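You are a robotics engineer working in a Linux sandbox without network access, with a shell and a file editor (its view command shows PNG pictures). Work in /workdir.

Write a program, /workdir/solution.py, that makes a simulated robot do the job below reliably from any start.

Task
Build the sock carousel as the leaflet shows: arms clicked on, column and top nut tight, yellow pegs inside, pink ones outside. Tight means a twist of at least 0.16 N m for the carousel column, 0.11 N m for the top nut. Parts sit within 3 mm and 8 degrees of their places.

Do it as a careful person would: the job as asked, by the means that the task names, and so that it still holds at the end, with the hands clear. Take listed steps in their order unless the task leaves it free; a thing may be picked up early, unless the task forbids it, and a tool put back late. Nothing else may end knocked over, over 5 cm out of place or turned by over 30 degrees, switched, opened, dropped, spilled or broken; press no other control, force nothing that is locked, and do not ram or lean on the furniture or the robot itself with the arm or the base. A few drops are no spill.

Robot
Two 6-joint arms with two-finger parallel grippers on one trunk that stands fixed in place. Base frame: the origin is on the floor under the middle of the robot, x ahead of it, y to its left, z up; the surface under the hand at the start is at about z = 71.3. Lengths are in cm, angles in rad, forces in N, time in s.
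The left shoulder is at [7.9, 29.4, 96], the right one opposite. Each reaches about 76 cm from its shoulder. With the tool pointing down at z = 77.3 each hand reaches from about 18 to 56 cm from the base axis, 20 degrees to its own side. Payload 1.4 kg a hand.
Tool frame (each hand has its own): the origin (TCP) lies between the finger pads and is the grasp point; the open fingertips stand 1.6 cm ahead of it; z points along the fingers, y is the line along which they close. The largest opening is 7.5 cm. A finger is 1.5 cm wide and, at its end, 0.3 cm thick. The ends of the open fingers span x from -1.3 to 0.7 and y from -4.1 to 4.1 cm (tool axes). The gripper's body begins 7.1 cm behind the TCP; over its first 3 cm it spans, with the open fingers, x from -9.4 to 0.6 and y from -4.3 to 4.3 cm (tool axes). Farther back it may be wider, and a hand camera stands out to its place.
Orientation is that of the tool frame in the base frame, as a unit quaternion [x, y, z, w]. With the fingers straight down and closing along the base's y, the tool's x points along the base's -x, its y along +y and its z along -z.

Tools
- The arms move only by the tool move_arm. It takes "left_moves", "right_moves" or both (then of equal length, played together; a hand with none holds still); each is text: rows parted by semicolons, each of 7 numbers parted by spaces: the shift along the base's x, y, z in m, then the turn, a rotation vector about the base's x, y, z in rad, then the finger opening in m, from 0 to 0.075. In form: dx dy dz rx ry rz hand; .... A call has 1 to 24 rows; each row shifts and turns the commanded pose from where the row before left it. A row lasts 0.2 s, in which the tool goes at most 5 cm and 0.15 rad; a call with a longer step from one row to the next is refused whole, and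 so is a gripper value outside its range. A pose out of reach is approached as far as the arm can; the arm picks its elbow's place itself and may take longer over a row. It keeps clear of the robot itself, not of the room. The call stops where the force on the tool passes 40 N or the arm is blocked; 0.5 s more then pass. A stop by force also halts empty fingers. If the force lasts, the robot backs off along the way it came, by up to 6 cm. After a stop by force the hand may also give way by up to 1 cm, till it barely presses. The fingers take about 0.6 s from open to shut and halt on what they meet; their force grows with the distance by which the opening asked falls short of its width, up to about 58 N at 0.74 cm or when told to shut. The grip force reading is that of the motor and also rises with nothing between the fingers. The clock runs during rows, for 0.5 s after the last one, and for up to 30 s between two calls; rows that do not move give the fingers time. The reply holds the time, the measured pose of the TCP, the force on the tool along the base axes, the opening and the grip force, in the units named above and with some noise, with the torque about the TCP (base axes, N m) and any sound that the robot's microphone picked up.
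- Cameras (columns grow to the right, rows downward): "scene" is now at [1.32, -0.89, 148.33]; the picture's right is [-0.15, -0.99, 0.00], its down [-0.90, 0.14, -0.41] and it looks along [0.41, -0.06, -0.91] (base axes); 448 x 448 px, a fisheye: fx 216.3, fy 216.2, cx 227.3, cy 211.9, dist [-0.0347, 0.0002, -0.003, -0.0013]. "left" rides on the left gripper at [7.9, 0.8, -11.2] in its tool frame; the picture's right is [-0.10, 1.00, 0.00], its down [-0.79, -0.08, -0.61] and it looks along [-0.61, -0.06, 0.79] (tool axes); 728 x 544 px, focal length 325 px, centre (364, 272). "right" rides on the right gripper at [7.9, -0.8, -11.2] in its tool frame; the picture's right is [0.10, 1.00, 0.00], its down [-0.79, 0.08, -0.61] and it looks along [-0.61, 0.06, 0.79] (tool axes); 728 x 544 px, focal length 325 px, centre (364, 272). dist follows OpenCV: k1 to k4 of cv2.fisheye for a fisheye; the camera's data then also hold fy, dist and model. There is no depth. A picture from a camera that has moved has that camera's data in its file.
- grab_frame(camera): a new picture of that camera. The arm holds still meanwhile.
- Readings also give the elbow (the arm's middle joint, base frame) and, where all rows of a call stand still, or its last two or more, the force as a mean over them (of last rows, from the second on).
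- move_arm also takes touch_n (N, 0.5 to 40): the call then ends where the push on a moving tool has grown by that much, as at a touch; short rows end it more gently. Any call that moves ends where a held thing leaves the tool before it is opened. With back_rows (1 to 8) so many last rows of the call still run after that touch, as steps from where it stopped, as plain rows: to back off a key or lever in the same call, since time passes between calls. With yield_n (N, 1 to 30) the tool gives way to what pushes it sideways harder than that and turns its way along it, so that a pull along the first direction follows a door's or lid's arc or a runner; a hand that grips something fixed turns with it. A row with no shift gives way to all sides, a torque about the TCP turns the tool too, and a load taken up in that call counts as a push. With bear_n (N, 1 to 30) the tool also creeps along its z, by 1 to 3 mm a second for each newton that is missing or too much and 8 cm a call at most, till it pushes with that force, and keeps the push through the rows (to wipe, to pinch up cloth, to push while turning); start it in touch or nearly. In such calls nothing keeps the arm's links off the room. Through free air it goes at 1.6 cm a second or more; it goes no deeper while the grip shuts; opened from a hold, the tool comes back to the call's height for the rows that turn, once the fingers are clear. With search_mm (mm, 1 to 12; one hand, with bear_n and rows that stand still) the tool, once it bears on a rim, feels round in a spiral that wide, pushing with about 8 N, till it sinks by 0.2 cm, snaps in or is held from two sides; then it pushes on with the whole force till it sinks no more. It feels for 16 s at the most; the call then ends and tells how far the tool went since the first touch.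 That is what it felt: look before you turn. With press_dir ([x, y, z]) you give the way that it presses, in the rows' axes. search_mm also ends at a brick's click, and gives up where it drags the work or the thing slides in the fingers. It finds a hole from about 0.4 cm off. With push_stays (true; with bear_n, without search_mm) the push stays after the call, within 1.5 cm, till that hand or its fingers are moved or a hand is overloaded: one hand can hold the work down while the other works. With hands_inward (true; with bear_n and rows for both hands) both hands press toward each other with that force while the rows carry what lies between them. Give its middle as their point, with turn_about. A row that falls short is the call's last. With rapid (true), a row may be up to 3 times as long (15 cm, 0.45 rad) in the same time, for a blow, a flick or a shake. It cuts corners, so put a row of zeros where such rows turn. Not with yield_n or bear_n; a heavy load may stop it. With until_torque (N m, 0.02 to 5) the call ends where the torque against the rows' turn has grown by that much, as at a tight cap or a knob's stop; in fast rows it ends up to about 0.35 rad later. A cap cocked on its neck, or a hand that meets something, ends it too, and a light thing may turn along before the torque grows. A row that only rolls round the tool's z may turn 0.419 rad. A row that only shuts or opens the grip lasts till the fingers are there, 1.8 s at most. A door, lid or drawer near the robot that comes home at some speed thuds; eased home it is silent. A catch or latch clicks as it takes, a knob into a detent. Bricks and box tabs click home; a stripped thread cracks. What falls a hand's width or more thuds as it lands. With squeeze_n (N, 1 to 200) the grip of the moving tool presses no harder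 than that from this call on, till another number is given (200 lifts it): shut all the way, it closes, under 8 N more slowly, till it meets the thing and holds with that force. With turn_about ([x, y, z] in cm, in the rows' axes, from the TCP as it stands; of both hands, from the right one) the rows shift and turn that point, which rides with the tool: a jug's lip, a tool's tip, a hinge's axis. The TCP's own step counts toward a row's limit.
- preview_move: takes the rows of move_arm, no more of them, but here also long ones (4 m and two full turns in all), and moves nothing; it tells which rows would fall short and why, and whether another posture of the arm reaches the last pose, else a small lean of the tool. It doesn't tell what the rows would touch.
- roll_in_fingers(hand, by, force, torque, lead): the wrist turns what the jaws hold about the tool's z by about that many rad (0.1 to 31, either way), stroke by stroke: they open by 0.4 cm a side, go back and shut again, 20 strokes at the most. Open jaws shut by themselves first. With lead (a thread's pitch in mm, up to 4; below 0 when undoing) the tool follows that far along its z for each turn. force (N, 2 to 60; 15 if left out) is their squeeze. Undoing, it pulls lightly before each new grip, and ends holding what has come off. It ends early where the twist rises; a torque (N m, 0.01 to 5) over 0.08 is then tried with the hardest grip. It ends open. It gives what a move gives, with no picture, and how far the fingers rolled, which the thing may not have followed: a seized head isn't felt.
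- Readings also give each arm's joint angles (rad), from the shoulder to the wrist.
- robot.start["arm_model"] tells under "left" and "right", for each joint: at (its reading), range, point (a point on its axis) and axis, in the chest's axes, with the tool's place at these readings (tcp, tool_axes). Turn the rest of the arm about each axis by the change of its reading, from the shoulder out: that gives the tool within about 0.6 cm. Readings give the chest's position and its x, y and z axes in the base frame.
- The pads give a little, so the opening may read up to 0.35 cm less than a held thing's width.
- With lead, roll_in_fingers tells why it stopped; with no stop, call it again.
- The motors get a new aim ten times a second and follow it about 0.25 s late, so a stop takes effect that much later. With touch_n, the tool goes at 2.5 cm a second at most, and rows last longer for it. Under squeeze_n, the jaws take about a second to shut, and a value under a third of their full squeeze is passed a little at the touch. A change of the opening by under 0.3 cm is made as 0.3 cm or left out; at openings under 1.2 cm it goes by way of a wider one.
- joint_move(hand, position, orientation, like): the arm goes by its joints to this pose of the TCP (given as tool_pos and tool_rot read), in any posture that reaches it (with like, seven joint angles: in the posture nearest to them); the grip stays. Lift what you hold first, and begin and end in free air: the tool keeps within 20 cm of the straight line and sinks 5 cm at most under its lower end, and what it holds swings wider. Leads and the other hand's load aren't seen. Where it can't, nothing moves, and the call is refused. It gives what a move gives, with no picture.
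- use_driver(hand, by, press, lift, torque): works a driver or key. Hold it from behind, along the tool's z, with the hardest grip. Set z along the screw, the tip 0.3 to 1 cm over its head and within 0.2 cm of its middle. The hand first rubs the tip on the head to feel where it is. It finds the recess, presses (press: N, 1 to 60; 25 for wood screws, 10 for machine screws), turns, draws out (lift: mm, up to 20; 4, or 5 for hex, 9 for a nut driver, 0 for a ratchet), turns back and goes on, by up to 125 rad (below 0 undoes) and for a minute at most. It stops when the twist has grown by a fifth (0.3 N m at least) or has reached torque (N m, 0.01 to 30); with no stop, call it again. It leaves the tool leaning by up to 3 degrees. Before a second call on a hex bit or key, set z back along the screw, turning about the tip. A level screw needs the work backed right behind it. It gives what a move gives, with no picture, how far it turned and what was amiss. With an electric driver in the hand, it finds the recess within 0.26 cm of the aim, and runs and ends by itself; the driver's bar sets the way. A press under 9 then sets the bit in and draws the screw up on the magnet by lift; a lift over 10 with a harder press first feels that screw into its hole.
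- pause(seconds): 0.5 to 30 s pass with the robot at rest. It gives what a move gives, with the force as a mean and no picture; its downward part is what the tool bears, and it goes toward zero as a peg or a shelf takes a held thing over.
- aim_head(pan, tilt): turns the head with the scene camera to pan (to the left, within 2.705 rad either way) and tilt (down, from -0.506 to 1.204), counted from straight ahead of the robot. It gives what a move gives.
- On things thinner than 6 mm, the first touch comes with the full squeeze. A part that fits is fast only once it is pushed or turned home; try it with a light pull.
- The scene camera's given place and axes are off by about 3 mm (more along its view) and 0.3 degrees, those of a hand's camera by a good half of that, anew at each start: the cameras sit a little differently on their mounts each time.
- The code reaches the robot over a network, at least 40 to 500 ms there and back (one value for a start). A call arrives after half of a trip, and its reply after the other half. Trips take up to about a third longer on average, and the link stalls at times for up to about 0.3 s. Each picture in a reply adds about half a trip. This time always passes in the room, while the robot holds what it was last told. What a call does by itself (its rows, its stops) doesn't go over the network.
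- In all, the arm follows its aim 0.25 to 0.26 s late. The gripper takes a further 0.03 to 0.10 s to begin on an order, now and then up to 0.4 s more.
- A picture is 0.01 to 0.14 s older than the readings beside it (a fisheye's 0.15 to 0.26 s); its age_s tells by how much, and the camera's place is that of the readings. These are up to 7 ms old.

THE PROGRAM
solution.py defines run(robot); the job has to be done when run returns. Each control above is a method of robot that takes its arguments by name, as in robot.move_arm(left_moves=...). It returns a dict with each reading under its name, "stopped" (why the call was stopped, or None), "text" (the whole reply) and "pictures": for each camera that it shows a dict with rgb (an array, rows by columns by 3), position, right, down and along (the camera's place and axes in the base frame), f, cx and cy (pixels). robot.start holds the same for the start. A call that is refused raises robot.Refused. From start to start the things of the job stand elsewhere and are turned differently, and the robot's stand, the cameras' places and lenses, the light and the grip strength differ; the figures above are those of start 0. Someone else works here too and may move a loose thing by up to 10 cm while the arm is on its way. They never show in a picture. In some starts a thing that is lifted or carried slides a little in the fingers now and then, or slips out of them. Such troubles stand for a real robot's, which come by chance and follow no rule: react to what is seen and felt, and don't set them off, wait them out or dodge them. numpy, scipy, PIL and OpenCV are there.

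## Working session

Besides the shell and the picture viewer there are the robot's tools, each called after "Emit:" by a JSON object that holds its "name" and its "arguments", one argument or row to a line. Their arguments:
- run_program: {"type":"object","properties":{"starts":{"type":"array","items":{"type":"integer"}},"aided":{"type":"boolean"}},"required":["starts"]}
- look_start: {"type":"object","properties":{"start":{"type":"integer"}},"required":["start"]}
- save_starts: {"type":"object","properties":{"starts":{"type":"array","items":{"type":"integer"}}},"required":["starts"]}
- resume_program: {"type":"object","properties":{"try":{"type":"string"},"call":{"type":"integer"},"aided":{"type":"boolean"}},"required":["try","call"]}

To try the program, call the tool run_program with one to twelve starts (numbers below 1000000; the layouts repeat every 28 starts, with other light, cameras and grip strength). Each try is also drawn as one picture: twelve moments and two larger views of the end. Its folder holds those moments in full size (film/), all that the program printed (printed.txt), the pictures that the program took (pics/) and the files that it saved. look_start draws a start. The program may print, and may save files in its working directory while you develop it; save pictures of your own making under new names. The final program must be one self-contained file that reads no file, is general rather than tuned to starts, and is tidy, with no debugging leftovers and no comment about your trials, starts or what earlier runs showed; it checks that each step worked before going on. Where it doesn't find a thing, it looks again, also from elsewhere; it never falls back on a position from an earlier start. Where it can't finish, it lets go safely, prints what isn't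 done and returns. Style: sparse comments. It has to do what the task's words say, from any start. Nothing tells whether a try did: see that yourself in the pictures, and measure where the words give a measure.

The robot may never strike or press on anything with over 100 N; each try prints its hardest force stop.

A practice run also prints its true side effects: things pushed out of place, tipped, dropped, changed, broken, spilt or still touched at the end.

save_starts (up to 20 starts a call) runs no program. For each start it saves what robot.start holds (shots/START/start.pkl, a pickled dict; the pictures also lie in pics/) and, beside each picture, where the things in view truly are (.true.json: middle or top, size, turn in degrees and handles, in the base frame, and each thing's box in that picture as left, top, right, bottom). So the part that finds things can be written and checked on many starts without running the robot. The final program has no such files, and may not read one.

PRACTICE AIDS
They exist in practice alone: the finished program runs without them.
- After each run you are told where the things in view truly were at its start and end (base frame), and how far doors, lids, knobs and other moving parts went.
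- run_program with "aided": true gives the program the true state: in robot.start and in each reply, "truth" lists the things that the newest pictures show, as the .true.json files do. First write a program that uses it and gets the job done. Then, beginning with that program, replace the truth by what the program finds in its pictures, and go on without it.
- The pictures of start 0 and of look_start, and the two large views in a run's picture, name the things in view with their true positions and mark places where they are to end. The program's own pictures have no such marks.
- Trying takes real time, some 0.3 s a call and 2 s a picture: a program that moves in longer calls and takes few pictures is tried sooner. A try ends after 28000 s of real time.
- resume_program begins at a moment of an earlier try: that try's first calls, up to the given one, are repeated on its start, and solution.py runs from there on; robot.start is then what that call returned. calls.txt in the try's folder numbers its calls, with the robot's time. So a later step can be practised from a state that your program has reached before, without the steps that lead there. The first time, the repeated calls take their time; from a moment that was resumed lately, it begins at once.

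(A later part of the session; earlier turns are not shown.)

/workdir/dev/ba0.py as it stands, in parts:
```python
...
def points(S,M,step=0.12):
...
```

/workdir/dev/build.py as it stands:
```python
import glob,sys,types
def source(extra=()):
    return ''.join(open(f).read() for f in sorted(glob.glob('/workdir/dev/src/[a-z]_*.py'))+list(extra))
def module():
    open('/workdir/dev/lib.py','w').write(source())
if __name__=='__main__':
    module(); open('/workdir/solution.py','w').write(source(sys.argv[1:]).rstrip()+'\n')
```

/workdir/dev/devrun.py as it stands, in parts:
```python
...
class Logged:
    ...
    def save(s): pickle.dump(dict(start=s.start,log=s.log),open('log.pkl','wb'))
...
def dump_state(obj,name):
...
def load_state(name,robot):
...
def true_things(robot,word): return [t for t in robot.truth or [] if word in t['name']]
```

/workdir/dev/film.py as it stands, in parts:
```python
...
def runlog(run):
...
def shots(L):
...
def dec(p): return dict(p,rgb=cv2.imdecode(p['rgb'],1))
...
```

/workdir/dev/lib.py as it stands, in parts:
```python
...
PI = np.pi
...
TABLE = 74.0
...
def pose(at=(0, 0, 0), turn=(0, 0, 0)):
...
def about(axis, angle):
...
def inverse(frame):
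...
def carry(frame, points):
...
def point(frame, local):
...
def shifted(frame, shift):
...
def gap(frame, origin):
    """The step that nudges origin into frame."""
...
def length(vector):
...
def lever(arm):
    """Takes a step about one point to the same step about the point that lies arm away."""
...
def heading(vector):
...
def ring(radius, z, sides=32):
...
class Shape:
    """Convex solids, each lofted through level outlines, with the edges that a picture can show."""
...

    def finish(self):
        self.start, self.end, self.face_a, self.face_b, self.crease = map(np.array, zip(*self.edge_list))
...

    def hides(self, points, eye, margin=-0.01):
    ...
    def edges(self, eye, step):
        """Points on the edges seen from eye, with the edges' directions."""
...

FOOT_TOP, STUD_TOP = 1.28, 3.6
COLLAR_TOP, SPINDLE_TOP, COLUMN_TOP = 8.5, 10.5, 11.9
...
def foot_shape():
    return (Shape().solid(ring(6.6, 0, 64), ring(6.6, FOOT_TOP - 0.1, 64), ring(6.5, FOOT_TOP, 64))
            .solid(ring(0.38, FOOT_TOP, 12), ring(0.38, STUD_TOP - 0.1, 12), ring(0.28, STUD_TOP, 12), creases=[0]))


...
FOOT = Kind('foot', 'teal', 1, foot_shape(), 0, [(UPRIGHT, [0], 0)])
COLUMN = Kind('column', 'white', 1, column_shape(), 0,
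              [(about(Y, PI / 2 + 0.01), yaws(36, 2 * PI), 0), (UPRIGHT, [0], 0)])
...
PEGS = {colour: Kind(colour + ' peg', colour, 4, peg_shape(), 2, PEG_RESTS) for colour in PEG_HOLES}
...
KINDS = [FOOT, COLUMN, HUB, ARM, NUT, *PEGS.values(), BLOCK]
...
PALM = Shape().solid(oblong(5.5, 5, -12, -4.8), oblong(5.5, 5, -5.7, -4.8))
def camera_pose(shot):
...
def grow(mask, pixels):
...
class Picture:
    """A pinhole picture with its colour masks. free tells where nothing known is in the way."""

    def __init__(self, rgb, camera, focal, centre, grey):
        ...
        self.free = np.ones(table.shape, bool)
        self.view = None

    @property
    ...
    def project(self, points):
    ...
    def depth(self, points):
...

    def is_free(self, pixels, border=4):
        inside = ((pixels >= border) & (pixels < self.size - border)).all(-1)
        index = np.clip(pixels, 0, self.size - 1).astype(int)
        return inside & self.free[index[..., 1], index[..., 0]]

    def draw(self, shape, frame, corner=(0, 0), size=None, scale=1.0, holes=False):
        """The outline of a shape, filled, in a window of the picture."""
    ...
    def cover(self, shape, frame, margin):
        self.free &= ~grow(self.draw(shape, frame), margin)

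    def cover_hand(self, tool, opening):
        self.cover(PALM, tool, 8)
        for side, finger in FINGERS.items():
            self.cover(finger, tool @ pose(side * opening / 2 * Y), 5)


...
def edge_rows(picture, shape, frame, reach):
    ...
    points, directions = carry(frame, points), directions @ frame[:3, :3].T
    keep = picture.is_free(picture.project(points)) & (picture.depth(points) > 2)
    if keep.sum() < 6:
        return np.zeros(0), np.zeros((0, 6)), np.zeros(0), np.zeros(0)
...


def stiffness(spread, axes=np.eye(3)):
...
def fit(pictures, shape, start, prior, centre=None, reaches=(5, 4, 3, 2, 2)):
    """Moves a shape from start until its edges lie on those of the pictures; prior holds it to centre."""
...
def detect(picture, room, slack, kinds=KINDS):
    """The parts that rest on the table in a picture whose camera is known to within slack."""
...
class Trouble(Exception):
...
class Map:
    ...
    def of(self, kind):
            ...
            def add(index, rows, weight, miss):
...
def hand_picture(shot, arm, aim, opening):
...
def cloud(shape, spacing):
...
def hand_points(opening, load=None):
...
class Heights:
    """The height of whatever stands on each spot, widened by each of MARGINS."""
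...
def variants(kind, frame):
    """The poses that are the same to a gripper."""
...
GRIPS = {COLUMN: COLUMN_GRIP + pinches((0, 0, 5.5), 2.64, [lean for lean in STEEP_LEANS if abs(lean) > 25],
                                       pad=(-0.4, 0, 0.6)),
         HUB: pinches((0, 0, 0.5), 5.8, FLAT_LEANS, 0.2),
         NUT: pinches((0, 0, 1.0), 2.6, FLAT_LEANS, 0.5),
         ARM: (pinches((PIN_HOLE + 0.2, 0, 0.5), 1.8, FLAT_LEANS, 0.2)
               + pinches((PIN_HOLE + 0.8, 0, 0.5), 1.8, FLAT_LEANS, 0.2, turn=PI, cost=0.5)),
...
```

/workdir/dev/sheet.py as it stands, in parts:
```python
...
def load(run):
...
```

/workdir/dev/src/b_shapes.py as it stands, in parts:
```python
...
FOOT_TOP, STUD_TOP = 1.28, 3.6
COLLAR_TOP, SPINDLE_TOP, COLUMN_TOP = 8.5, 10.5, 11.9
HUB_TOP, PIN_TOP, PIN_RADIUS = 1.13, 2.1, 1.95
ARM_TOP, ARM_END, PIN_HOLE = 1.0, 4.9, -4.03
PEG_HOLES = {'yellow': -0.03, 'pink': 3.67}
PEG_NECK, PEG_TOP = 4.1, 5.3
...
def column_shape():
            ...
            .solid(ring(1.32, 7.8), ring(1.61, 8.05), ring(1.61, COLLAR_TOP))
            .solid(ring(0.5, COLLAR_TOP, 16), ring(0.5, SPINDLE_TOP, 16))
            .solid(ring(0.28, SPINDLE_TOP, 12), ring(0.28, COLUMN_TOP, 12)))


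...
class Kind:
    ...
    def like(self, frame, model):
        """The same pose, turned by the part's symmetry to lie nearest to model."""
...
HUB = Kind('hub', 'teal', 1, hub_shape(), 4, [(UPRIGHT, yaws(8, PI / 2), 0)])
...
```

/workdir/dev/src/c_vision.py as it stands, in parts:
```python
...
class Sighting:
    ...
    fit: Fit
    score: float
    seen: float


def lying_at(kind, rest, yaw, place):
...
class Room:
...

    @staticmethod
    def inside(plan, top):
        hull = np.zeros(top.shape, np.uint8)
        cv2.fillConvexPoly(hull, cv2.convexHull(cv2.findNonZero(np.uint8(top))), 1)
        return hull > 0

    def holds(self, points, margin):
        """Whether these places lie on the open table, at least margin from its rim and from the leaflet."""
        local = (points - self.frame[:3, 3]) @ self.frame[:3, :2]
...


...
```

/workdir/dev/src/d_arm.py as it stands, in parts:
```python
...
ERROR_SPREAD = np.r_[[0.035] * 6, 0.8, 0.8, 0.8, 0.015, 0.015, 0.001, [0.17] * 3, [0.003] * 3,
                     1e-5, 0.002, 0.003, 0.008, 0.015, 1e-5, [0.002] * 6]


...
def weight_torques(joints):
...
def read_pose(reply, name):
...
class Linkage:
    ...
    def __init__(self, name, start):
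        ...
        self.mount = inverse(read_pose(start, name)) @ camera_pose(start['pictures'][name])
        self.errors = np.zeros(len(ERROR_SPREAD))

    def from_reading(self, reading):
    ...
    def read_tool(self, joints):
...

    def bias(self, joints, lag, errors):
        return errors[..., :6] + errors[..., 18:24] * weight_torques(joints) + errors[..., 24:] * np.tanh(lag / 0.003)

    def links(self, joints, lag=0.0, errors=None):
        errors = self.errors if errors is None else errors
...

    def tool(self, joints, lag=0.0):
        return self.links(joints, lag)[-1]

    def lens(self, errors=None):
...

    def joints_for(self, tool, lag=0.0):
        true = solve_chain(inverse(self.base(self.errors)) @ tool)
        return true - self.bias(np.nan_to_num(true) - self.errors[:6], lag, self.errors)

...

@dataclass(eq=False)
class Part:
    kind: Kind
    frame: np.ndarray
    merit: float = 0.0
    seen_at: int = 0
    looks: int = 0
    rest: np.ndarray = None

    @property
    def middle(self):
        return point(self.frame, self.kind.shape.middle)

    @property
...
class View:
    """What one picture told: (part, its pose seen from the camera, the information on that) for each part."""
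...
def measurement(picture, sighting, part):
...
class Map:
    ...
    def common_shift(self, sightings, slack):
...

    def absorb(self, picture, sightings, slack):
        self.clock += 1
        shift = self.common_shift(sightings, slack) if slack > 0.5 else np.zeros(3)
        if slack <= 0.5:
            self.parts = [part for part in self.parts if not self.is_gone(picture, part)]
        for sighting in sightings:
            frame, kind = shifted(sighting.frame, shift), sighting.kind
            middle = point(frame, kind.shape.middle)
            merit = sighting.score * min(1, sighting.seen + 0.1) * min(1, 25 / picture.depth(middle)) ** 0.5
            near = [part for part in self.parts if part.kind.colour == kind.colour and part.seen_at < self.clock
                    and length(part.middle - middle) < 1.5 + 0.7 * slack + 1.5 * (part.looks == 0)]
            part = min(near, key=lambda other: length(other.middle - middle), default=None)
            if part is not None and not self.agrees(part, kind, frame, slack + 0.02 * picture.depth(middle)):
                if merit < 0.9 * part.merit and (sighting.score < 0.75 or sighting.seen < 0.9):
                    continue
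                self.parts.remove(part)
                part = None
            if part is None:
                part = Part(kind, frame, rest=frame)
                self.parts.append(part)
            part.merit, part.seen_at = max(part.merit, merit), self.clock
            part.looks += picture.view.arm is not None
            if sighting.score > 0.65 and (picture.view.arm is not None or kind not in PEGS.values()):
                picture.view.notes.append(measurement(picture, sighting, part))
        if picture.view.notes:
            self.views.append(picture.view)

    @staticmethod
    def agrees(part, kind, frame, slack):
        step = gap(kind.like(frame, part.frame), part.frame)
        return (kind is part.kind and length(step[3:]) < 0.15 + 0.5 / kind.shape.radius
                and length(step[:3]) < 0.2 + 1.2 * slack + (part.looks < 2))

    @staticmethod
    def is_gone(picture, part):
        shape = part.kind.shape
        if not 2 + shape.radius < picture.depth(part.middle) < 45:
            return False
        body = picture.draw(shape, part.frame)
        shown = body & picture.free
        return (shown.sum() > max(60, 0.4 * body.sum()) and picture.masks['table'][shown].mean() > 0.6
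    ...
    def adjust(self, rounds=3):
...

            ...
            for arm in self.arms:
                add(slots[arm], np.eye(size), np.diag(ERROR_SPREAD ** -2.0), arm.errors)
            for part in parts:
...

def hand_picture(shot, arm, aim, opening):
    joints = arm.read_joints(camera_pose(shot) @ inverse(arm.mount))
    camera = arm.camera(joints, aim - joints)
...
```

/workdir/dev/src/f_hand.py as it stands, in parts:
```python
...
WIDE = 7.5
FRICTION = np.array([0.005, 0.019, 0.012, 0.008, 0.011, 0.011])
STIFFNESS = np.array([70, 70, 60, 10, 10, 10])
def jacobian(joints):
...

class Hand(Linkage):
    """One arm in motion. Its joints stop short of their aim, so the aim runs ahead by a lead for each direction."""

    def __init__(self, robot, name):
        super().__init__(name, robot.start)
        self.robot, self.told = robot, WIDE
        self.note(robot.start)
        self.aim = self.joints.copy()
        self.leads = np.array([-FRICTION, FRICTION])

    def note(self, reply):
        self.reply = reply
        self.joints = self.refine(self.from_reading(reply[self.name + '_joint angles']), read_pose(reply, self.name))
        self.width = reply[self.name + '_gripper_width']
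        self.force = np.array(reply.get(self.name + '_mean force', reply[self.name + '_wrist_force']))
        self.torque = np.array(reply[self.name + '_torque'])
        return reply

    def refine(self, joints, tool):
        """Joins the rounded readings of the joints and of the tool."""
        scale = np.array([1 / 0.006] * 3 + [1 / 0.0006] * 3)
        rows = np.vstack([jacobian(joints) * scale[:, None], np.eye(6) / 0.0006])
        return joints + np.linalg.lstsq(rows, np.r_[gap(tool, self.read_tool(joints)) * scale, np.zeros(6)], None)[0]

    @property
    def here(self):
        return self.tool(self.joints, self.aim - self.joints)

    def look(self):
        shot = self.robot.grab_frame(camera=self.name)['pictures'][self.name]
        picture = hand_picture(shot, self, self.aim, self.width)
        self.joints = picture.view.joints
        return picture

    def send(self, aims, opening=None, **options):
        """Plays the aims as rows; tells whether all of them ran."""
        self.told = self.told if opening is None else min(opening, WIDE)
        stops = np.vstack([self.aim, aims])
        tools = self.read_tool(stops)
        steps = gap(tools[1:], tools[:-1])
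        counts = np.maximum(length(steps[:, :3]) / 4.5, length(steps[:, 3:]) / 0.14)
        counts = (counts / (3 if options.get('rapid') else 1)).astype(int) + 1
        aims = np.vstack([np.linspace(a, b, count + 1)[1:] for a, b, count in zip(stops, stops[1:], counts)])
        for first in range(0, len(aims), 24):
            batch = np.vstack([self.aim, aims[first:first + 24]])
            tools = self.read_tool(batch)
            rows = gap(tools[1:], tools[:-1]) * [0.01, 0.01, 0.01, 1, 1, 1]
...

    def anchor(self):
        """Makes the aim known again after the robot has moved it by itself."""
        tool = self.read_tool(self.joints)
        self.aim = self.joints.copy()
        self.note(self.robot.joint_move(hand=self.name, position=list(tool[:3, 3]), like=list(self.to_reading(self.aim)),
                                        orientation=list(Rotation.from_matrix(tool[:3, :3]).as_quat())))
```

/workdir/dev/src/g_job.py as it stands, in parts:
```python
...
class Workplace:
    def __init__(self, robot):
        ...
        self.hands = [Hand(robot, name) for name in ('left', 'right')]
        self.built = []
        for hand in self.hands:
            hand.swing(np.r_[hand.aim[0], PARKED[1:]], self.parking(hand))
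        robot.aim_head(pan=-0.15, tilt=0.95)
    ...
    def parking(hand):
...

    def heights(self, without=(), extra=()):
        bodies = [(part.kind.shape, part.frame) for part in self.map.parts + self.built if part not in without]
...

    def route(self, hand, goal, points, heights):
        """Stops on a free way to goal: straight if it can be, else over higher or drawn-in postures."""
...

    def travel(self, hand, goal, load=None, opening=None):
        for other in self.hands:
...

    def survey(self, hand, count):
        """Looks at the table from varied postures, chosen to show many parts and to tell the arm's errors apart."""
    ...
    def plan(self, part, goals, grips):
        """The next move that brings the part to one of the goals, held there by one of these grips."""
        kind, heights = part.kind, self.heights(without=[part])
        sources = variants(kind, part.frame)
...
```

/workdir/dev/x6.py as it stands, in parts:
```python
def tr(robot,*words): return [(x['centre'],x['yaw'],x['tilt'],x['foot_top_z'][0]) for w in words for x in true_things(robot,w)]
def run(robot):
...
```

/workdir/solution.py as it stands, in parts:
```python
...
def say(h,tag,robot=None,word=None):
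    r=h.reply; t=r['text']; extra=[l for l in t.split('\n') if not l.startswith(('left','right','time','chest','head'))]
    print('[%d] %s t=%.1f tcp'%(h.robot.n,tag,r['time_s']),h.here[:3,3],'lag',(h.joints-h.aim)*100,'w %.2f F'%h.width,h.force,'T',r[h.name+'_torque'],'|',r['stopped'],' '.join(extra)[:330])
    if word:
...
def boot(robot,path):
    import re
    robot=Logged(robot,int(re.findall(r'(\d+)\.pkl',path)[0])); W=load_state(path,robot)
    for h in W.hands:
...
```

View /workdir/dev/a.png

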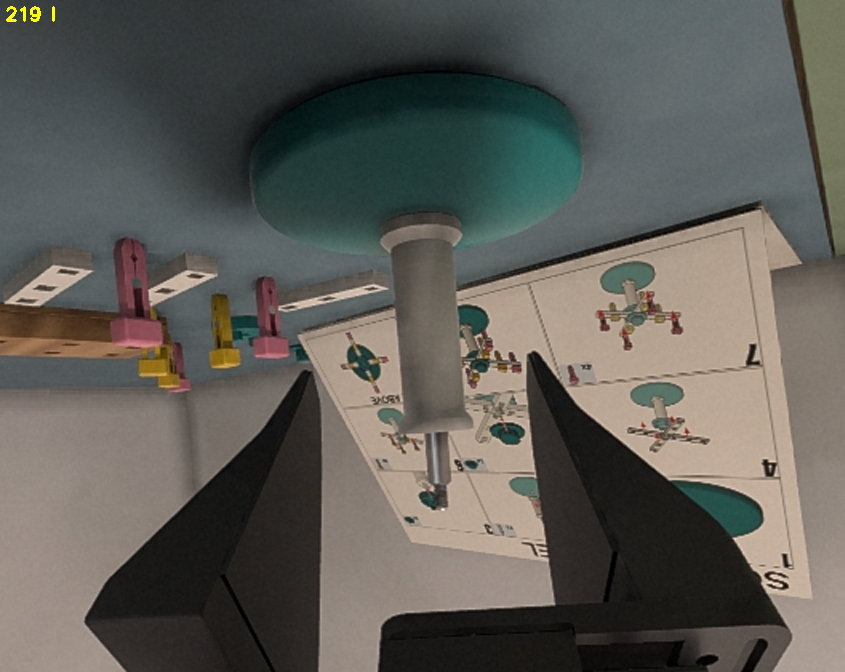

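```bash
cd /workdir && python3 - <<'E'
def sub(f,a,b,n=1):
    s=open(f).read(); assert s.count(a)>=1,(f,a); open(f,'w').write(s.replace(a,b) if n==0 else s.replace(a,b,n))
f='dev/src/b_shapes.py'
sub(f,"FOOT_TOP, STUD_TOP = 1.28, 3.6","FOOT_TOP, STUD_TOP = 2.2, 3.6")
sub(f,"ring(6.6, 0, 64), ring(6.6, FOOT_TOP - 0.1, 64), ring(6.5, FOOT_TOP, 64))","ring(6.6, 0, 64), ring(6.6, 1.18, 64), ring(6.4, 1.38, 64), ring(2, FOOT_TOP, 64))")
sub(f,"ring(0.28, STUD_TOP, 12), creases=[0]))","ring(0.28, STUD_TOP, 12)))")
sub(f,'''    def finish(self):''','''    def add(self, other, frame):
        turn, at = frame[:3, :3], frame[:3, 3]
        self.solids += [carry(frame, solid) for solid in other.solids]
        self.planes += [(normals @ turn.T, offsets + normals @ turn.T @ at) for normals, offsets in other.planes]
        self.edge_list += [(turn @ a + at, turn @ b + at, turn @ face_a, turn @ face_b, crease)
                           for a, b, face_a, face_b, crease in other.edge_list]
        return self.finish()

    def finish(self):''')
f='dev/src/c_vision.py'
sub(f,'''"""A pinhole picture with its colour masks. free tells where nothing known is in the way."""''','''"""A pinhole picture with its colour masks. free tells where none of the covers is in the way."""''')
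sub(f,'''        self.view = None
''','''        self.covers, self.view = [], None
''')
sub(f,'''    def is_free(self, pixels, border=4):
        inside = ((pixels >= border) & (pixels < self.size - border)).all(-1)
        index = np.clip(pixels, 0, self.size - 1).astype(int)
        return inside & self.free[index[..., 1], index[..., 0]]
''','''    def shows(self, points, skip=None):
        pixels = self.project(points)
        shown = ((pixels >= 4) & (pixels < self.size - 4)).all(-1) & (self.depth(points) > 2)
        doubtful = np.flatnonzero(shown)[~self.free[tuple(pixels[shown].astype(int).T[::-1])]]
        for shape, frame, margin in self.covers:
            if len(doubtful) and shape is not skip:
                back = inverse(frame)
                shown[doubtful] &= ~shape.hides(carry(back, points[doubtful]), point(back, self.eye), margin)
        return shown
''')
sub(f,'''        self.free &= ~grow(self.draw(shape, frame), margin)
''','''        self.covers.append((shape, frame, margin))
        self.free &= ~grow(self.draw(shape, frame), 1 + margin * self.focal / 10)
''')
sub(f,"self.cover(PALM, tool, 8)","self.cover(PALM, tool, 0.2)")
sub(f,"self.cover(finger, tool @ pose(side * opening / 2 * Y), 5)","self.cover(finger, tool @ pose(side * opening / 2 * Y), 0.13)")
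sub(f,"    keep = picture.is_free(picture.project(points)) & (picture.depth(points) > 2)\n","    keep = picture.shows(points, shape)\n")
E
cat dev/t_room.py | head -12; cat > dev/ov.py <<'E'
import sys; sys.path.insert(0,'/workdir/dev')
from lib import *
from film import runlog,shots,dec
import pickle
np.set_printoptions(precision=3,suppress=True,linewidth=200)
def overlay(p,items,box=None,sc=2,im=None):
    x0,y0,x1,y1=box or (0,0,728,440)
    if im is None:
        im=cv2.resize(np.uint8(p.rgb[y0:y1,x0:x1,::-1]),None,fx=sc,fy=sc,interpolation=cv2.INTER_CUBIC)
        im=np.uint8(255*(im/255.)**0.7)
    for shape,frame,col in items:
        eye=point(inverse(frame),p.eye); pts,_,_=shape.edges(eye,3*length(eye-shape.middle)/p.focal); pts=carry(frame,pts); pts=pts[p.shows(pts,shape)]
        for u in (p.project(pts)-[x0,y0]+0.5)*sc-0.5: cv2.circle(im,(int(u[0]*16),int(u[1]*16)),12,col,-1,cv2.LINE_AA,4)
    return im
def tile(ims,nc,name='/workdir/dev/a.png'):
    ims=list(ims)
    while len(ims)%nc: ims.append(0*ims[0])
    cv2.imwrite(name,np.vstack([np.hstack(ims[i:i+nc]) for i in range(0,len(ims),nc)]))
class Dummy: pass
def state(path):
    import lib
    reg={'kind%d'%i:k for i,k in enumerate(KINDS)}; reg.update({'cls'+n:v for n,v in vars(lib).items() if isinstance(v,type)}); reg['robot']=None; reg['none']=None
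    class U(pickle.Unpickler):
        def persistent_load(s,k): return reg[k]
    return U(open(path,'rb')).load()
E
python3 dev/build.py; python3 - <<'E'
import sys; sys.path.insert(0,'/workdir/dev')
from ov import *
W=state('runs/020_start1/state_219.pkl'); h=W.h
d,L=runlog(20); n,c,s,e=list(shots(L))[-1]
p=hand_picture(dec(s),h,h.aim,h.width)
S=Shape().add(FOOT.shape,np.eye(4)).add(COLUMN.shape,pose(FOOT_TOP*Z))
fr=shifted(W.map.of(FOOT)[0].frame,0.2*Y)
r=fit([p],S,fr,stiffness([.5,.5,.2,.01,.01,.01]),reaches=(8,6,4,3,2,2)); print(r.met,r.count,gap(r.frame,fr))
tile([overlay(p,[(S,r.frame,(0,0,255))],(230,20,500,340),3)],1)
E
```

```text
import sys,time; sys.path.insert(0,'/workdir/dev')
import build; build.module()
from lib import *; from sheet import load,pics
def show(p,S,im=None):
    im=np.ascontiguousarray(p.rgb[...,::-1].astype(np.uint8)) if im is None else im
    for s in S:
        m=p.draw(s.kind.shape,s.fit.frame,holes=True); c,_=cv2.findContours(np.uint8(m),cv2.RETR_LIST,cv2.CHAIN_APPROX_NONE)
        cv2.drawContours(im,c,-1,(0,0,255),1); u=p.project(s.frame[:3,3]).astype(int)
        cv2.putText(im,'%s%.2f'%(s.kind.name[0],s.score),(u[0]+8,u[1]),0,.45,(0,255,255),1)
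    return im
if __name__=='__main__':
  ims=[]
0.751590279851558 216.59819828516314 [ 0.077 -0.193  0.002  0.007  0.006 -0.001]
```

View /workdir/dev/a.png

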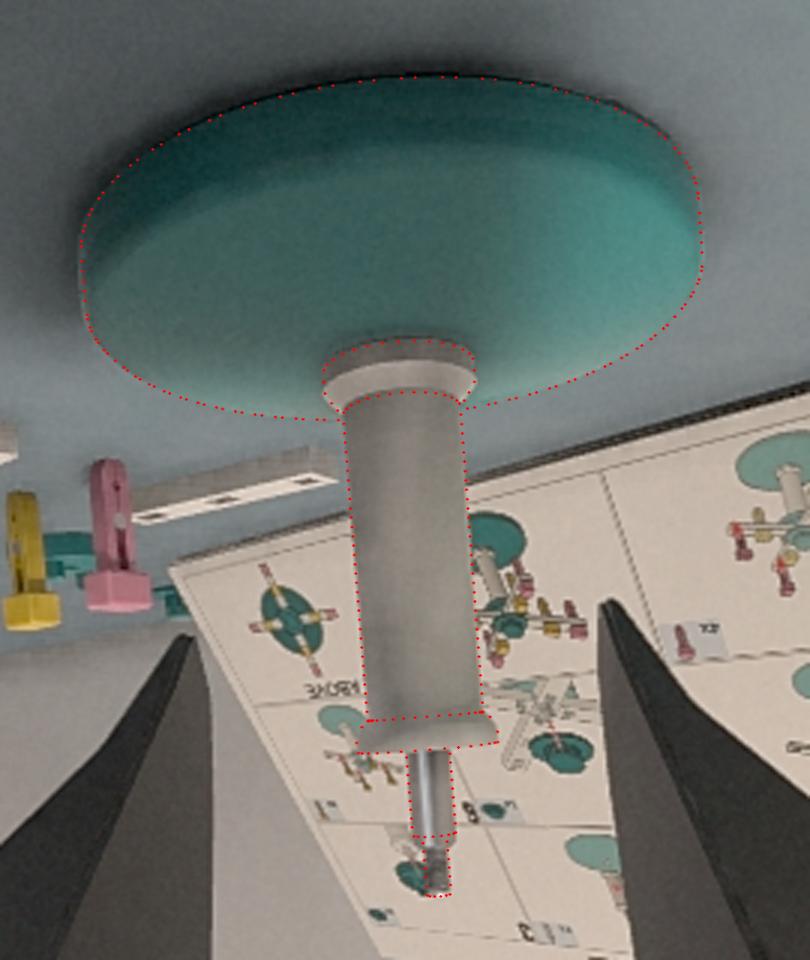

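```bash
cd /workdir && python3 - <<'E'
import sys; sys.path.insert(0,'/workdir/dev')
from ov import *
W=state('runs/020_start1/state_219.pkl')
for h in W.hands: print(h.errors[:6]*100,h.errors[6:12],h.errors[12:18],'\n flex',h.errors[18:24]*100,'play',h.errors[24:]*100,'\n',h.low,h.high)
E
for r in 7.10 7.17; do python3 dev/t_map.py $r "range(1,len(P),2)" | tail -6 | cut -c1-330; done
```

```text
[-0.054  1.124  0.66  -3.612  0.135  1.955] [-0.452 -0.015  0.053  0.003 -0.021 -0.   ] [ 0.08  -0.005  0.214 -0.001 -0.002 -0.002] 
 flex [ 0.     0.058 -0.108  0.828  0.755  0.   ] play [-0.285 -0.025 -0.011 -0.195 -0.148 -0.191] 
 [-3.019 -1.536  0.42  -1.536 -1.536 -2.059] [2.583 2.059 3.054 1.536 1.536 2.059]
[ 0.635 -0.186  0.071  0.485  2.738 -0.63 ] [ 0.309  0.163 -0.09  -0.001 -0.01   0.   ] [-0.055 -0.033  0.118  0.002 -0.001 -0.001] 
 flex [ 0.     0.095 -0.039  0.905  1.16   0.   ] play [-0.256 -0.029  0.006 -0.155 -0.124 -0.182] 
 [-2.583 -1.536  0.42  -1.536 -1.536 -2.059] [3.019 2.059 3.054 1.536 1.536 2.059]Traceback (most recent call last):
  File "/workdir/dev/t_map.py", line 4, in <module>
    run=sys.argv[1]; idx=eval(sys.argv[2]); L=load(run); P=pics(L); st=L[0]['r']
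                         ~~~~^^^^^^^^^^^^^
  File "<string>", line 1, in <module>
NameError: name 'P' is not defined. Did you mean: 'PI'?
Traceback (most recent call last):
  File "/workdir/dev/t_map.py", line 4, in <module>
    run=sys.argv[1]; idx=eval(sys.argv[2]); L=load(run); P=pics(L); st=L[0]['r']
                         ~~~~^^^^^^^^^^^^^
  File "<string>", line 1, in <module>
NameError: name 'P' is not defined. Did you mean: 'PI'?
```

```bash
cd /workdir && cat > dev/ed.py <<'E'
def sub(f,a,b,n=1):
    f='/workdir/dev/src/'+f if '/' not in f else f
    s=open(f).read(); assert s.count(a)>=1,(f,a); assert n==0 or s.count(a)==n,(f,a,s.count(a)); open(f,'w').write(s.replace(a,b))
def between(f,a,b,new):
    f='/workdir/dev/src/'+f if '/' not in f else f
    s=open(f).read(); i=s.index(a); j=s.index(b,i) if b else len(s); open(f,'w').write(s[:i]+new+s[j:])
E
python3 - <<'E'
import sys; sys.path.insert(0,'dev')
from ed import *
sub('b_shapes.py',"ring(0.5, COLLAR_TOP, 16), ring(0.5, SPINDLE_TOP, 16))","ring(0.5, COLLAR_TOP, 16), ring(0.5, SPINDLE_TOP - 0.2, 16), ring(0.33, SPINDLE_TOP, 16))")
sub('b_shapes.py',"8.5, 10.5, 11.9","8.5, 10.75, 11.9")
sub('d_arm.py',"[0.002] * 6]\n","[0.001] * 6]\nUSUAL_ERRORS = np.r_[np.zeros(18), 0, 0.0007, 0, 0.008, 0.008, 0, -0.0025, 0, 0, -0.0017, -0.0015, -0.0018]\n")
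sub('d_arm.py',"self.errors = np.zeros(len(ERROR_SPREAD))","self.errors = USUAL_ERRORS.copy()")
sub('d_arm.py',"np.diag(ERROR_SPREAD ** -2.0), arm.errors)","np.diag(ERROR_SPREAD ** -2.0), arm.errors - USUAL_ERRORS)")
between('d_arm.py',"    def bias(self","    def links",'''    def play(self, lag, errors=None):
        return (self.errors if errors is None else errors)[..., 24:] * np.tanh(lag / 0.003)

    def bias(self, joints, lag, errors):
        return errors[..., :6] + errors[..., 18:24] * weight_torques(joints) + self.play(lag, errors)

''')
sub('d_arm.py',"def tool(self, joints, lag=0.0):\n        return self.links(joints, lag)[-1]","def tool(self, joints):\n        return self.links(joints)[-1]")
sub('d_arm.py',"def joints_for(self, tool, lag=0.0):","def joints_for(self, tool):")
sub('d_arm.py',"self.errors[:6], lag, self.errors)","self.errors[:6], 0.0, self.errors)")
between('d_arm.py',"\ndef hand_picture",None,'')
between('f_hand.py',"    def note(self","    def send(",'''    def note(self, reply):
        self.reply = reply
        self.reading = self.refine(self.from_reading(reply[self.name + '_joint angles']), read_pose(reply, self.name))
        self.width = reply[self.name + '_gripper_width']
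        self.force = np.array(reply.get(self.name + '_mean force', reply[self.name + '_wrist_force']))
        self.torque = np.array(reply[self.name + '_torque'])
        return reply

    def refine(self, joints, tool):
        """Joins the rounded readings of the joints and of the tool."""
        scale = np.array([1 / 0.006] * 3 + [1 / 0.0006] * 3)
        rows = np.vstack([jacobian(joints) * scale[:, None], np.eye(6) / 0.0006])
        return joints + np.linalg.lstsq(rows, np.r_[gap(tool, self.read_tool(joints)) * scale, np.zeros(6)], None)[0]

    @property
    def joints(self):
        return self.reading + self.play(self.aim - self.reading)

    @property
    def here(self):
        return self.tool(self.joints)

    def look(self):
        shot = self.robot.grab_frame(camera=self.name)['pictures'][self.name]
        self.reading = self.refine(self.reading, camera_pose(shot) @ inverse(self.mount))
        return self.develop(shot)

    def develop(self, shot):
        camera = self.here @ self.lens()
        grey = shot['rgb'][470:530, 280:460].reshape(-1, 3).mean(0)
        picture = Picture(shot['rgb'], camera, shot['f'], (shot['cx'] - 0.5, shot['cy'] - 0.5), grey)
        picture.view = View(self, self.reading, self.aim - self.reading, camera)
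        picture.cover_hand(self.here, self.width)
        return picture

''')
sub('f_hand.py',"        self.aim = self.joints.copy()\n        self.leads","        self.aim, self.load = self.reading, None\n        self.leads")
sub('f_hand.py',"                self.aim = self.joints.copy()\n","                self.aim, self.anchored = self.reading, False\n")
sub('f_hand.py',"self.robot, self.told = robot, WIDE","self.robot, self.told, self.anchored = robot, WIDE, False")
sub('f_hand.py','''        tool = self.read_tool(self.joints)
        self.aim = self.joints.copy()
''','''        tool = self.read_tool(self.reading)
        self.aim, self.anchored = self.reading, True
''')
sub('f_hand.py',"FRICTION = np.array([0.005, 0.019, 0.012, 0.008, 0.011, 0.011])","FRICTION = np.array([0.0075, 0.019, 0.011, 0.0095, 0.0125, 0.0125])")
sub('f_hand.py',"    def anchor(self):",'''    def points(self, opening=0.0):
        return hand_points(max(self.width, opening), self.load and self.load.points)

    def anchor(self):''')
sub('f_hand.py',"class Hand(Linkage):",'''@dataclass
class Load:
    """A part in the fingers; seat is its pose in the tool frame."""
    kind: Kind
    seat: np.ndarray
    width: float

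    @property
    def points(self):
        return carry(self.seat, cloud(self.kind.shape, 0.8))


class Hand(Linkage):''')
g='g_job.py'
sub(g,"        self.built = []\n        for hand in self.hands:\n","        self.carousel = None\n        for hand in self.hands:\n            hand.anchor()\n")
between(g,"    def heights(self","    def route(",'''    def heights(self, without=None):
        bodies = [(part.kind.shape, part.frame) for part in self.map.parts if part is not without]
        return Heights(self.ground, bodies + (self.carousel.bodies() if self.carousel else []))

''')
between(g,"    def travel(self","    def survey(",'''    def travel(self, hand, goal, opening=None):
        for other in self.hands:
            if other is not hand and np.abs(other.aim - self.parking(other)).max() > 0.15:
                self.go(other, self.parking(other))
        self.go(hand, goal, opening)

    def go(self, hand, goal, opening=None):
        if not hand.anchored:
            hand.anchor()
        stops = self.route(hand, goal, hand.points(opening or 0), self.heights())
        if stops is None:
            raise Trouble('no free way for the %s arm' % hand.name)
        if not hand.swing(*stops, opening=opening):
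            raise Trouble('the %s arm was stopped: %s' % (hand.name, hand.reply['stopped']))

    def scan(self, hand):
        picture = hand.look()
        for shape, frame in self.carousel.bodies() if self.carousel else ():
            picture.cover(shape, frame, 0.2)
        known = sum(view.arm is hand and len(view.notes) > 1 for view in self.map.views)
        slack = 1.0 if known < 2 else 0.6 if known < 5 else 0.25
        sightings = detect(picture, self.room, slack)
        self.map.absorb(picture, sightings, slack)
        self.map.adjust()
        return picture, sightings

''')
sub(g,"self.heights(without=[part])","self.heights(without=part)")
E
git init -q . 2>/dev/null; printf 'runs\nshots\npics\nstart0\n*.png\n*.pkl\n__pycache__\n' > .gitignore; git add -A >/dev/null 2>&1; git commit -qm wip >/dev/null 2>&1 || echo nogit
cat > dev/src/h_build.py <<'E'


# ---------------------------------------------------------------- building

HUB_SEAT = FOOT_TOP + COLLAR_TOP
ARM_SEAT = HUB_SEAT + HUB_TOP
DECK = ARM_SEAT + ARM_TOP


def arm_slot(index):
    return about(Z, index * PI / 2) @ pose([PIN_RADIUS - PIN_HOLE, 0, ARM_SEAT])


def peg_slot(index, colour):
    return arm_slot(index) @ pose([PEG_HOLES[colour], 0, ARM_TOP - PEG_NECK])


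class Carousel:
    """What has been built. frame lies under the foot's middle and turns with the hub."""

    def __init__(self, frame):
        self.frame, self.shape, self.pegs = frame, Shape().add(FOOT.shape, np.eye(4)), []

    def bodies(self):
        return [(self.shape, self.frame)] + [(kind.shape, self.frame @ slot) for kind, slot in self.pegs]

    def locate(self, picture):
        """Its pose as this picture has it."""
        for shape, frame in self.bodies()[1:]:
            picture.cover(shape, frame, 0.1)
        prior = stiffness([0.4, 0.4, 0.12, 0.006, 0.006, 0.06])
        result = fit([picture], self.shape, self.frame, prior, reaches=(8, 6, 4, 3, 2, 2))
        self.frame = pose([*result.frame[:2, 3], TABLE], heading(result.frame[:3, 0]) * Z)
        return result


def regard_load(hand, picture):
    """Finds how the part sits in the fingers."""
    load, tool = hand.load, hand.here
    centre = tool @ load.seat
    arm = centre[:3, 3] - point(tool, 0.7 * Z)
    prior = lever(-arm).T @ stiffness([0.2, 0.08, 0.15, 0.02, 0.06, 0.02], tool[:3, :3]) @ lever(-arm)
    result = fit([picture], load.kind.shape, centre, prior, reaches=(7, 5, 4, 3, 2, 2))
    load.seat = inverse(tool) @ result.frame
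    picture.cover(load.kind.shape, result.frame, 0.1)
    return result


class Builder(Workplace):
    def pick(self, part, move):
        hand, grip, width = move.hand, move.grip.frames[0], move.grip.widths[0]
        self.travel(hand, hand.joints_for(move.source @ grip @ pose(-6 * Z)), min(WIDE, width + 2))
        picture, sightings = self.scan(hand)
        near = [s for s in sightings if s.kind is part.kind and length(point(s.frame, s.kind.shape.middle) - part.middle) < 1.5]
        if not near:
            raise Trouble('the %s is not there' % part.kind.name)
        frame = hand.here @ hand.lens() @ inverse(picture.camera) @ part.kind.like(near[0].frame, move.source)
        tool = frame @ grip
        hand.settle(tool @ pose(-2.2 * Z), 0.25, 3)
        hand.slide(tool, 0.8)
        print('pick miss', gap(tool, hand.here))
        hand.stay(1, 0, squeeze_n=200)
        hand.load = Load(part.kind, inverse(hand.here) @ frame, hand.width)
        self.map.parts.remove(part)
        hand.slide(shifted(hand.here, 5 * Z))

    def aim_load(self, hand, slot, tip):
        """Looks at the load and the carousel; gives the load's pose and that of its slot."""
        picture = hand.look()
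        a = regard_load(hand, picture)
        b = self.carousel.locate(picture)
        debug(hand, picture, a, b)
        frame = hand.here @ hand.load.seat
        return frame, hand.load.kind.like(b.frame @ slot, frame) if hand.load.kind is not HUB else KINDS[0].like(b.frame @ slot, frame)

    def insert(self, hand, target, slot, entry, tip, within):
        """Brings the load over its slot and lowers it in; entry is its height over the slot at the first touch."""
        load = hand.load
        self.travel(hand, hand.joints_for(shifted(target, (entry + 2) * Z) @ inverse(load.seat)))
        frame, goal = self.aim_load(hand, slot, tip)
        for attempt in range(6):
            hand.settle(shifted(goal, (entry + 0.4) * Z) @ inverse(load.seat), 0.08, 4)
            frame, goal = self.aim_load(hand, slot, tip)
            miss = point(goal, tip) - point(frame, tip)
            print(' miss', miss * 10, gap(goal, frame)[3:])
            if length(miss[:2]) < within:
                break
        return goal
E
cat > dev/xlib.py <<'E'
def tr(robot,*words): return [(x['centre'],x['yaw'],x['tilt'],x['foot_top_z'][0]) for w in words for x in true_things(robot,w)]
def near(robot,word,p): return [(x['centre'],x['yaw'],x['tilt'],x['foot_top_z'][0]) for x in true_things(robot,word) if length(np.array(x['centre'])[:2]-p[:2])<4]
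def say(h,tag,word=None):
    r=h.reply; t=r['text']; extra=[l for l in t.split('\n') if not l.startswith(('left','right','time','chest','head'))]
    print('[%d] %s t=%.0f'%(h.robot.n,tag,r['time_s']),h.here[:3,3],'lag',np.round((h.joints-h.aim)*100,1),'w %.2f F'%h.width,h.force,'T',h.torque,'|',' '.join(extra)[:200],near(h.robot,word,h.here[:3,3]) if word else '')
def clean(W):
    keep=[]
    for k in KINDS: keep+=sorted(W.map.of(k),key=lambda p:-p.merit)
    out=[]
    for p in keep:
        if p.merit>0.6 and all(length(p.middle-o.middle)>2 for o in out): out.append(p)
    W.map.parts=out
def boot(robot,path):
    import re
    robot=Logged(robot,int(re.findall(r'(\d+)\.pkl',path)[0])); W=load_state(path,robot)
    return robot,W
def report(W,robot):
    for q in W.map.parts: print('  %-11s'%q.kind.name,q.middle,'%.0f'%(heading(q.frame[:3,0 if q.upright else 2])*57.3),q.upright,q.looks,'%.2f'%q.merit)
def overlay(p,items,box=(164,30,564,400),sc=2):
    x0,y0,x1,y1=box
    im=cv2.resize(np.uint8(p.rgb[y0:y1,x0:x1,::-1]),None,fx=sc,fy=sc,interpolation=cv2.INTER_CUBIC); im=np.uint8(255*(im/255.)**0.7)
    for shape,frame,col in items:
        eye=point(inverse(frame),p.eye); pts,_,_=shape.edges(eye,3*length(eye-shape.middle)/p.focal); pts=carry(frame,pts); pts=pts[p.shows(pts,shape)]
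        for u in (p.project(pts)-[x0,y0]+0.5)*sc-0.5: cv2.circle(im,(int(u[0]*16),int(u[1]*16)),12,col,-1,cv2.LINE_AA,4)
    return im
def debug(hand,p,a,b):
    W=WORK[0]; n=hand.robot.n
    im=overlay(p,[(hand.load.kind.shape,a.frame,(0,0,255)),(W.carousel.shape,b.frame,(0,255,255))])
    cv2.putText(im,'%d %.2f %.2f'%(n,a.met,b.met),(5,25),0,0.8,(255,255,0),2); cv2.imwrite('ov_%04d.jpg'%n,im)
    t=[x for x in true_things(hand.robot,hand.load.kind.name.split()[-1]) if length(np.array(x['centre'])-point(a.frame,hand.load.kind.shape.middle))<2]
    f=true_things(hand.robot,'foot')
    e=(point(a.frame,hand.load.kind.shape.middle)-b.frame[:3,3])-(np.array(t[0]['centre'])-[*f[0]['centre'][:2],74]) if t and f else 0
    print('   [%d] met %.2f/%d %.2f/%d seat'%(n,a.met,a.count,b.met,b.count),hand.load.seat[:3,3],'dz %.2f'%(b.frame[2,3]-74),'relerr',e)
WORK=[None]
E
cat > dev/x7.py <<'E'
def run(robot):
    robot,W=boot(robot,'/workdir/runs/020_start1/state_219.pkl')
    try:
        W.__class__=Builder; WORK[0]=W
        for h in W.hands:
            h.reading=h.__dict__.pop('joints'); h.load=None; h.anchored=False; h.leads=np.array([-FRICTION,FRICTION])
        foot=W.map.of(FOOT)[0]; W.map.parts.remove(foot); W.carousel=C=Carousel(shifted(foot.frame,0.2*Y)); C.shape.add(COLUMN.shape,pose(FOOT_TOP*Z))
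        hub=W.map.of(HUB)[0]; slot=pose(HUB_SEAT*Z)
        m=W.plan(hub,variants(HUB,shifted(C.frame@slot,3.6*Z)),GRIPS[HUB]); h=m.hand; print(m.cost,h.name,m.grip.leans,m.final)
        W.pick(hub,m); say(h,'lifted','hub')
        goal=W.insert(h,shifted(m.target,-3.6*Z),slot,3.4,np.zeros(3),0.1)
        for dz in (2.4,1.4,0.4,-0.2):
            h.slide(shifted(goal,dz*Z)@inverse(h.load.seat),0.5); say(h,'down %.1f'%dz,'hub')
        fr=h.here@h.load.seat; h.look(); h.stay(1,7.5); h.load=None; h.slide(shifted(h.here,5*Z)); say(h,'off','hub')
        C.frame=pose(C.frame[:3,3],heading(fr[:3,0])*Z); C.shape.add(HUB.shape,slot)
        p=h.look(); b=C.locate(p); print(b.met,b.frame[:3,3],heading(b.frame[:3,0])*57.3); cv2.imwrite('ov_%04d.jpg'%robot.n,overlay(p,[(C.shape,b.frame,(0,255,255))]))
        dump_state(W,'state_%d.pkl'%robot.n)
    except Exception: traceback.print_exc(file=sys.stdout)
    robot.save()
E
cat > dev/ovs.py <<'E'
import sys,glob,cv2,numpy as np
d=sorted(glob.glob('/workdir/runs/%03d_start%s'%(int(sys.argv[1].partition('.')[0]),sys.argv[1].partition('.')[2] or '*')))[0]
F=sorted(glob.glob(d+'/ov_*.jpg')); N=[int(f[-8:-4]) for f in F]; print(N)
want=eval(sys.argv[2]); nc=int(sys.argv[3]); sc=float(sys.argv[4])
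ims=[cv2.imread(f) for k,(f,n) in enumerate(zip(F,N)) if n in want or k-len(F) in want]
ims=[cv2.resize(i,(int(800*sc),int(740*sc)),interpolation=cv2.INTER_AREA) for i in ims]
while len(ims)%nc: ims.append(0*ims[0])
cv2.imwrite('/workdir/dev/a.png',np.vstack([np.hstack(ims[i:i+nc]) for i in range(0,len(ims),nc)]))
E
python3 dev/build.py dev/devrun.py dev/xlib.py dev/x7.py
```

```text
nogit
```

Emit:
{"name": "resume_program", "arguments": {
  "try": "020_start1",
  "call": 219,
  "aided": true
}}

```text
start 1: the program ran to its end; ended at 363 s after 9 calls; force stops 0; side effects: cr hub is still touched; picture: runs/021_start1/film.png
truly, at the start (base frame, cm): weighted carousel foot middle [37.8, 6.1, 75.8], turned -91.0 degrees; carousel hub middle [48.3, -24.1, 75.1], turned -125.0 degrees; carousel arm middle [23.7, -17.2, 74.5], turned -106.0 degrees; carousel arm middle [30.4, -15.8, 74.5], turned -90.0 degrees; carousel arm middle [36.0, -13.1, 74.5], turned -89.0 degrees; carousel arm middle [46.2, -9.7, 74.5], turned -100.0 degrees; yellow sock peg middle [44.6, -32.5, 76.6], turned 139.0 degrees; yellow sock peg middle [20.9, -27.7, 76.6], turned 162.0 degrees; yellow sock peg middle [41.3, -15.9, 76.6], turned 88.0 degrees; yellow sock peg middle [38.8, -22.3, 76.6], turned 23.0 degrees; pink sock peg middle [32.1, -8.1, 76.6], turned 170.0 degrees; pink sock peg middle [41.5, -10.3, 76.6], turned 174.0 degrees; pink sock peg middle [47.9, -37.4, 76.6], turned -103.0 degrees; carousel column middle [26.3, -3.3, 75.6], turned -171.0 degrees; top nut middle [63.9, -34.8, 75.0], turned -179.0 degrees; peg block middle [32.5, -29.5, 75.2], turned -90.0 degrees
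truly, at the end (base frame, cm): weighted carousel foot middle [37.8, 6.3, 75.8], turned -99.0 degrees; carousel hub middle [48.5, -24.1, 75.1], turned -125.0 degrees; carousel arm middle [23.7, -17.2, 74.5], turned -106.0 degrees; carousel arm middle [30.4, -15.8, 74.5], turned -90.0 degrees; carousel arm middle [36.0, -13.1, 74.5], turned -89.0 degrees; carousel arm middle [46.2, -9.7, 74.5], turned -100.0 degrees; yellow sock peg middle [44.6, -32.5, 76.6], turned 139.0 degrees; yellow sock peg middle [41.3, -15.9, 76.6], turned 88.0 degrees; yellow sock peg middle [38.8, -22.3, 76.6], turned 23.0 degrees; pink sock peg middle [32.1, -8.1, 76.6], turned 170.0 degrees; pink sock peg middle [24.1, -41.3, 76.6], turned -158.0 degrees; pink sock peg middle [41.5, -10.3, 76.6], turned 174.0 degrees; pink sock peg middle [47.9, -37.4, 76.6], turned -103.0 degrees; carousel column middle [37.8, 6.3, 82.1], turned 79.0 degrees; top nut middle [63.9, -34.8, 75.0], turned -179.0 degrees; peg block middle [32.5, -29.5, 75.2], turned -90.0 degrees
0.47114675401150646 right [0.35] True
pick miss [ 0.19  0.14  0.05  0.   -0.    0.  ]
Traceback (most recent call last):
  File "solution.py", line 1558, in run
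    W.pick(hub,m); say(h,'lifted','hub')
    ~~~~~~^^^^^^^
  File "solution.py", line 1457, in pick
    self.map.parts.remove(part)
    ~~~~~~~~~~~~~~~~~~~~~^^^^^^
ValueError: list.remove(x): x not in list
```

```bash
cd /workdir && python3 - <<'E'
import sys; sys.path.insert(0,'dev')
from ed import *
between('d_arm.py',"    def absorb(self","    @staticmethod\n    def agrees",'''    def absorb(self, picture, sightings, slack):
        self.clock += 1
        shift = self.common_shift(sightings, slack) if slack > 0.5 else np.zeros(3)
        if slack <= 0.5:
            self.parts = [part for part in self.parts if not self.is_gone(picture, part)]
        news = []
        for sighting in sightings:
            frame, kind = shifted(sighting.frame, shift), sighting.kind
            middle = point(frame, kind.shape.middle)
            depth = picture.depth(middle)
            merit = sighting.score * min(1, sighting.seen + 0.1) * min(1, 25 / depth) ** 0.5
            same = [part for part in self.of(kind)
                    if part.seen_at < self.clock and self.agrees(part, frame, slack + 0.02 * depth)]
            sighting.part = min(same, key=lambda other: length(other.middle - middle), default=None)
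            if sighting.part:
                sighting.part.merit, sighting.part.seen_at = max(sighting.part.merit, merit), self.clock
            else:
                news.append((sighting, Part(kind, frame, merit, self.clock, rest=frame)))
        for sighting, part in news:
            rivals = [other for other in self.parts if self.clash(picture, part, other, slack)]
            sure = sighting.score > 0.75 and sighting.seen > 0.8 and part.merit > 0.6
            if all(other.seen_at < self.clock and (sure or part.merit > 0.9 * other.merit) for other in rivals):
                self.parts = [other for other in self.parts if other not in rivals] + [part]
                sighting.part = part
        for sighting in sightings:
            if sighting.part:
                sighting.part.looks += picture.view.arm is not None
                if sighting.score > 0.65 and (picture.view.arm is not None or sighting.kind not in PEGS.values()):
                    picture.view.notes.append(measurement(picture, sighting, sighting.part))
        if picture.view.notes:
            self.views.append(picture.view)

    def clash(self, picture, new, old, slack):
        """Whether the two would stand in each other's place, or are drawn from the same patch of the picture."""
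        if length(new.middle - old.middle) > new.kind.shape.radius + old.kind.shape.radius + 3:
            return False
        outlines = [cv2.convexHull(np.float32(carry(p.frame, p.kind.shape.corners)[:, :2])) for p in (new, old)]
        if cv2.intersectConvexConvex(*outlines)[0] > 0.3 * min(map(cv2.contourArea, outlines)):
            return True
        if new.kind.colour != old.kind.colour or old.seen_at == self.clock:
            return False
        a, b = (picture.draw(part.kind.shape, part.frame) for part in (new, old))
        return (a & b).sum() > 0.4 * min(a.sum(), b.sum()) or length(new.middle - old.middle) < 1.2 + 0.7 * slack

''')
between('d_arm.py',"    @staticmethod\n    def agrees","    @staticmethod\n    def is_gone",'''    @staticmethod
    def agrees(part, frame, slack):
        kind = part.kind
        step = gap(kind.like(frame, part.frame), part.frame)
        return (length(step[3:]) < 0.15 + 0.5 / kind.shape.radius
                and length(step[:3]) < 0.2 + 1.2 * slack + (part.looks < 2))

''')
sub('c_vision.py',"    score: float\n    seen: float\n","    score: float\n    seen: float\n    part: 'Part' = None\n")
sub('h_build.py',"        self.map.parts.remove(part)\n","        self.map.parts = [other for other in self.map.parts if other not in (part, near[0].part)]\n")
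E
sed -i 's/idx=eval(sys.argv\[2\]); L=load(run); P=pics(L)/L=load(run); P=pics(L); idx=eval(sys.argv[2])/' dev/t_map.py
python3 dev/build.py dev/devrun.py dev/xlib.py dev/x7.py
```

```text
(no output)
```

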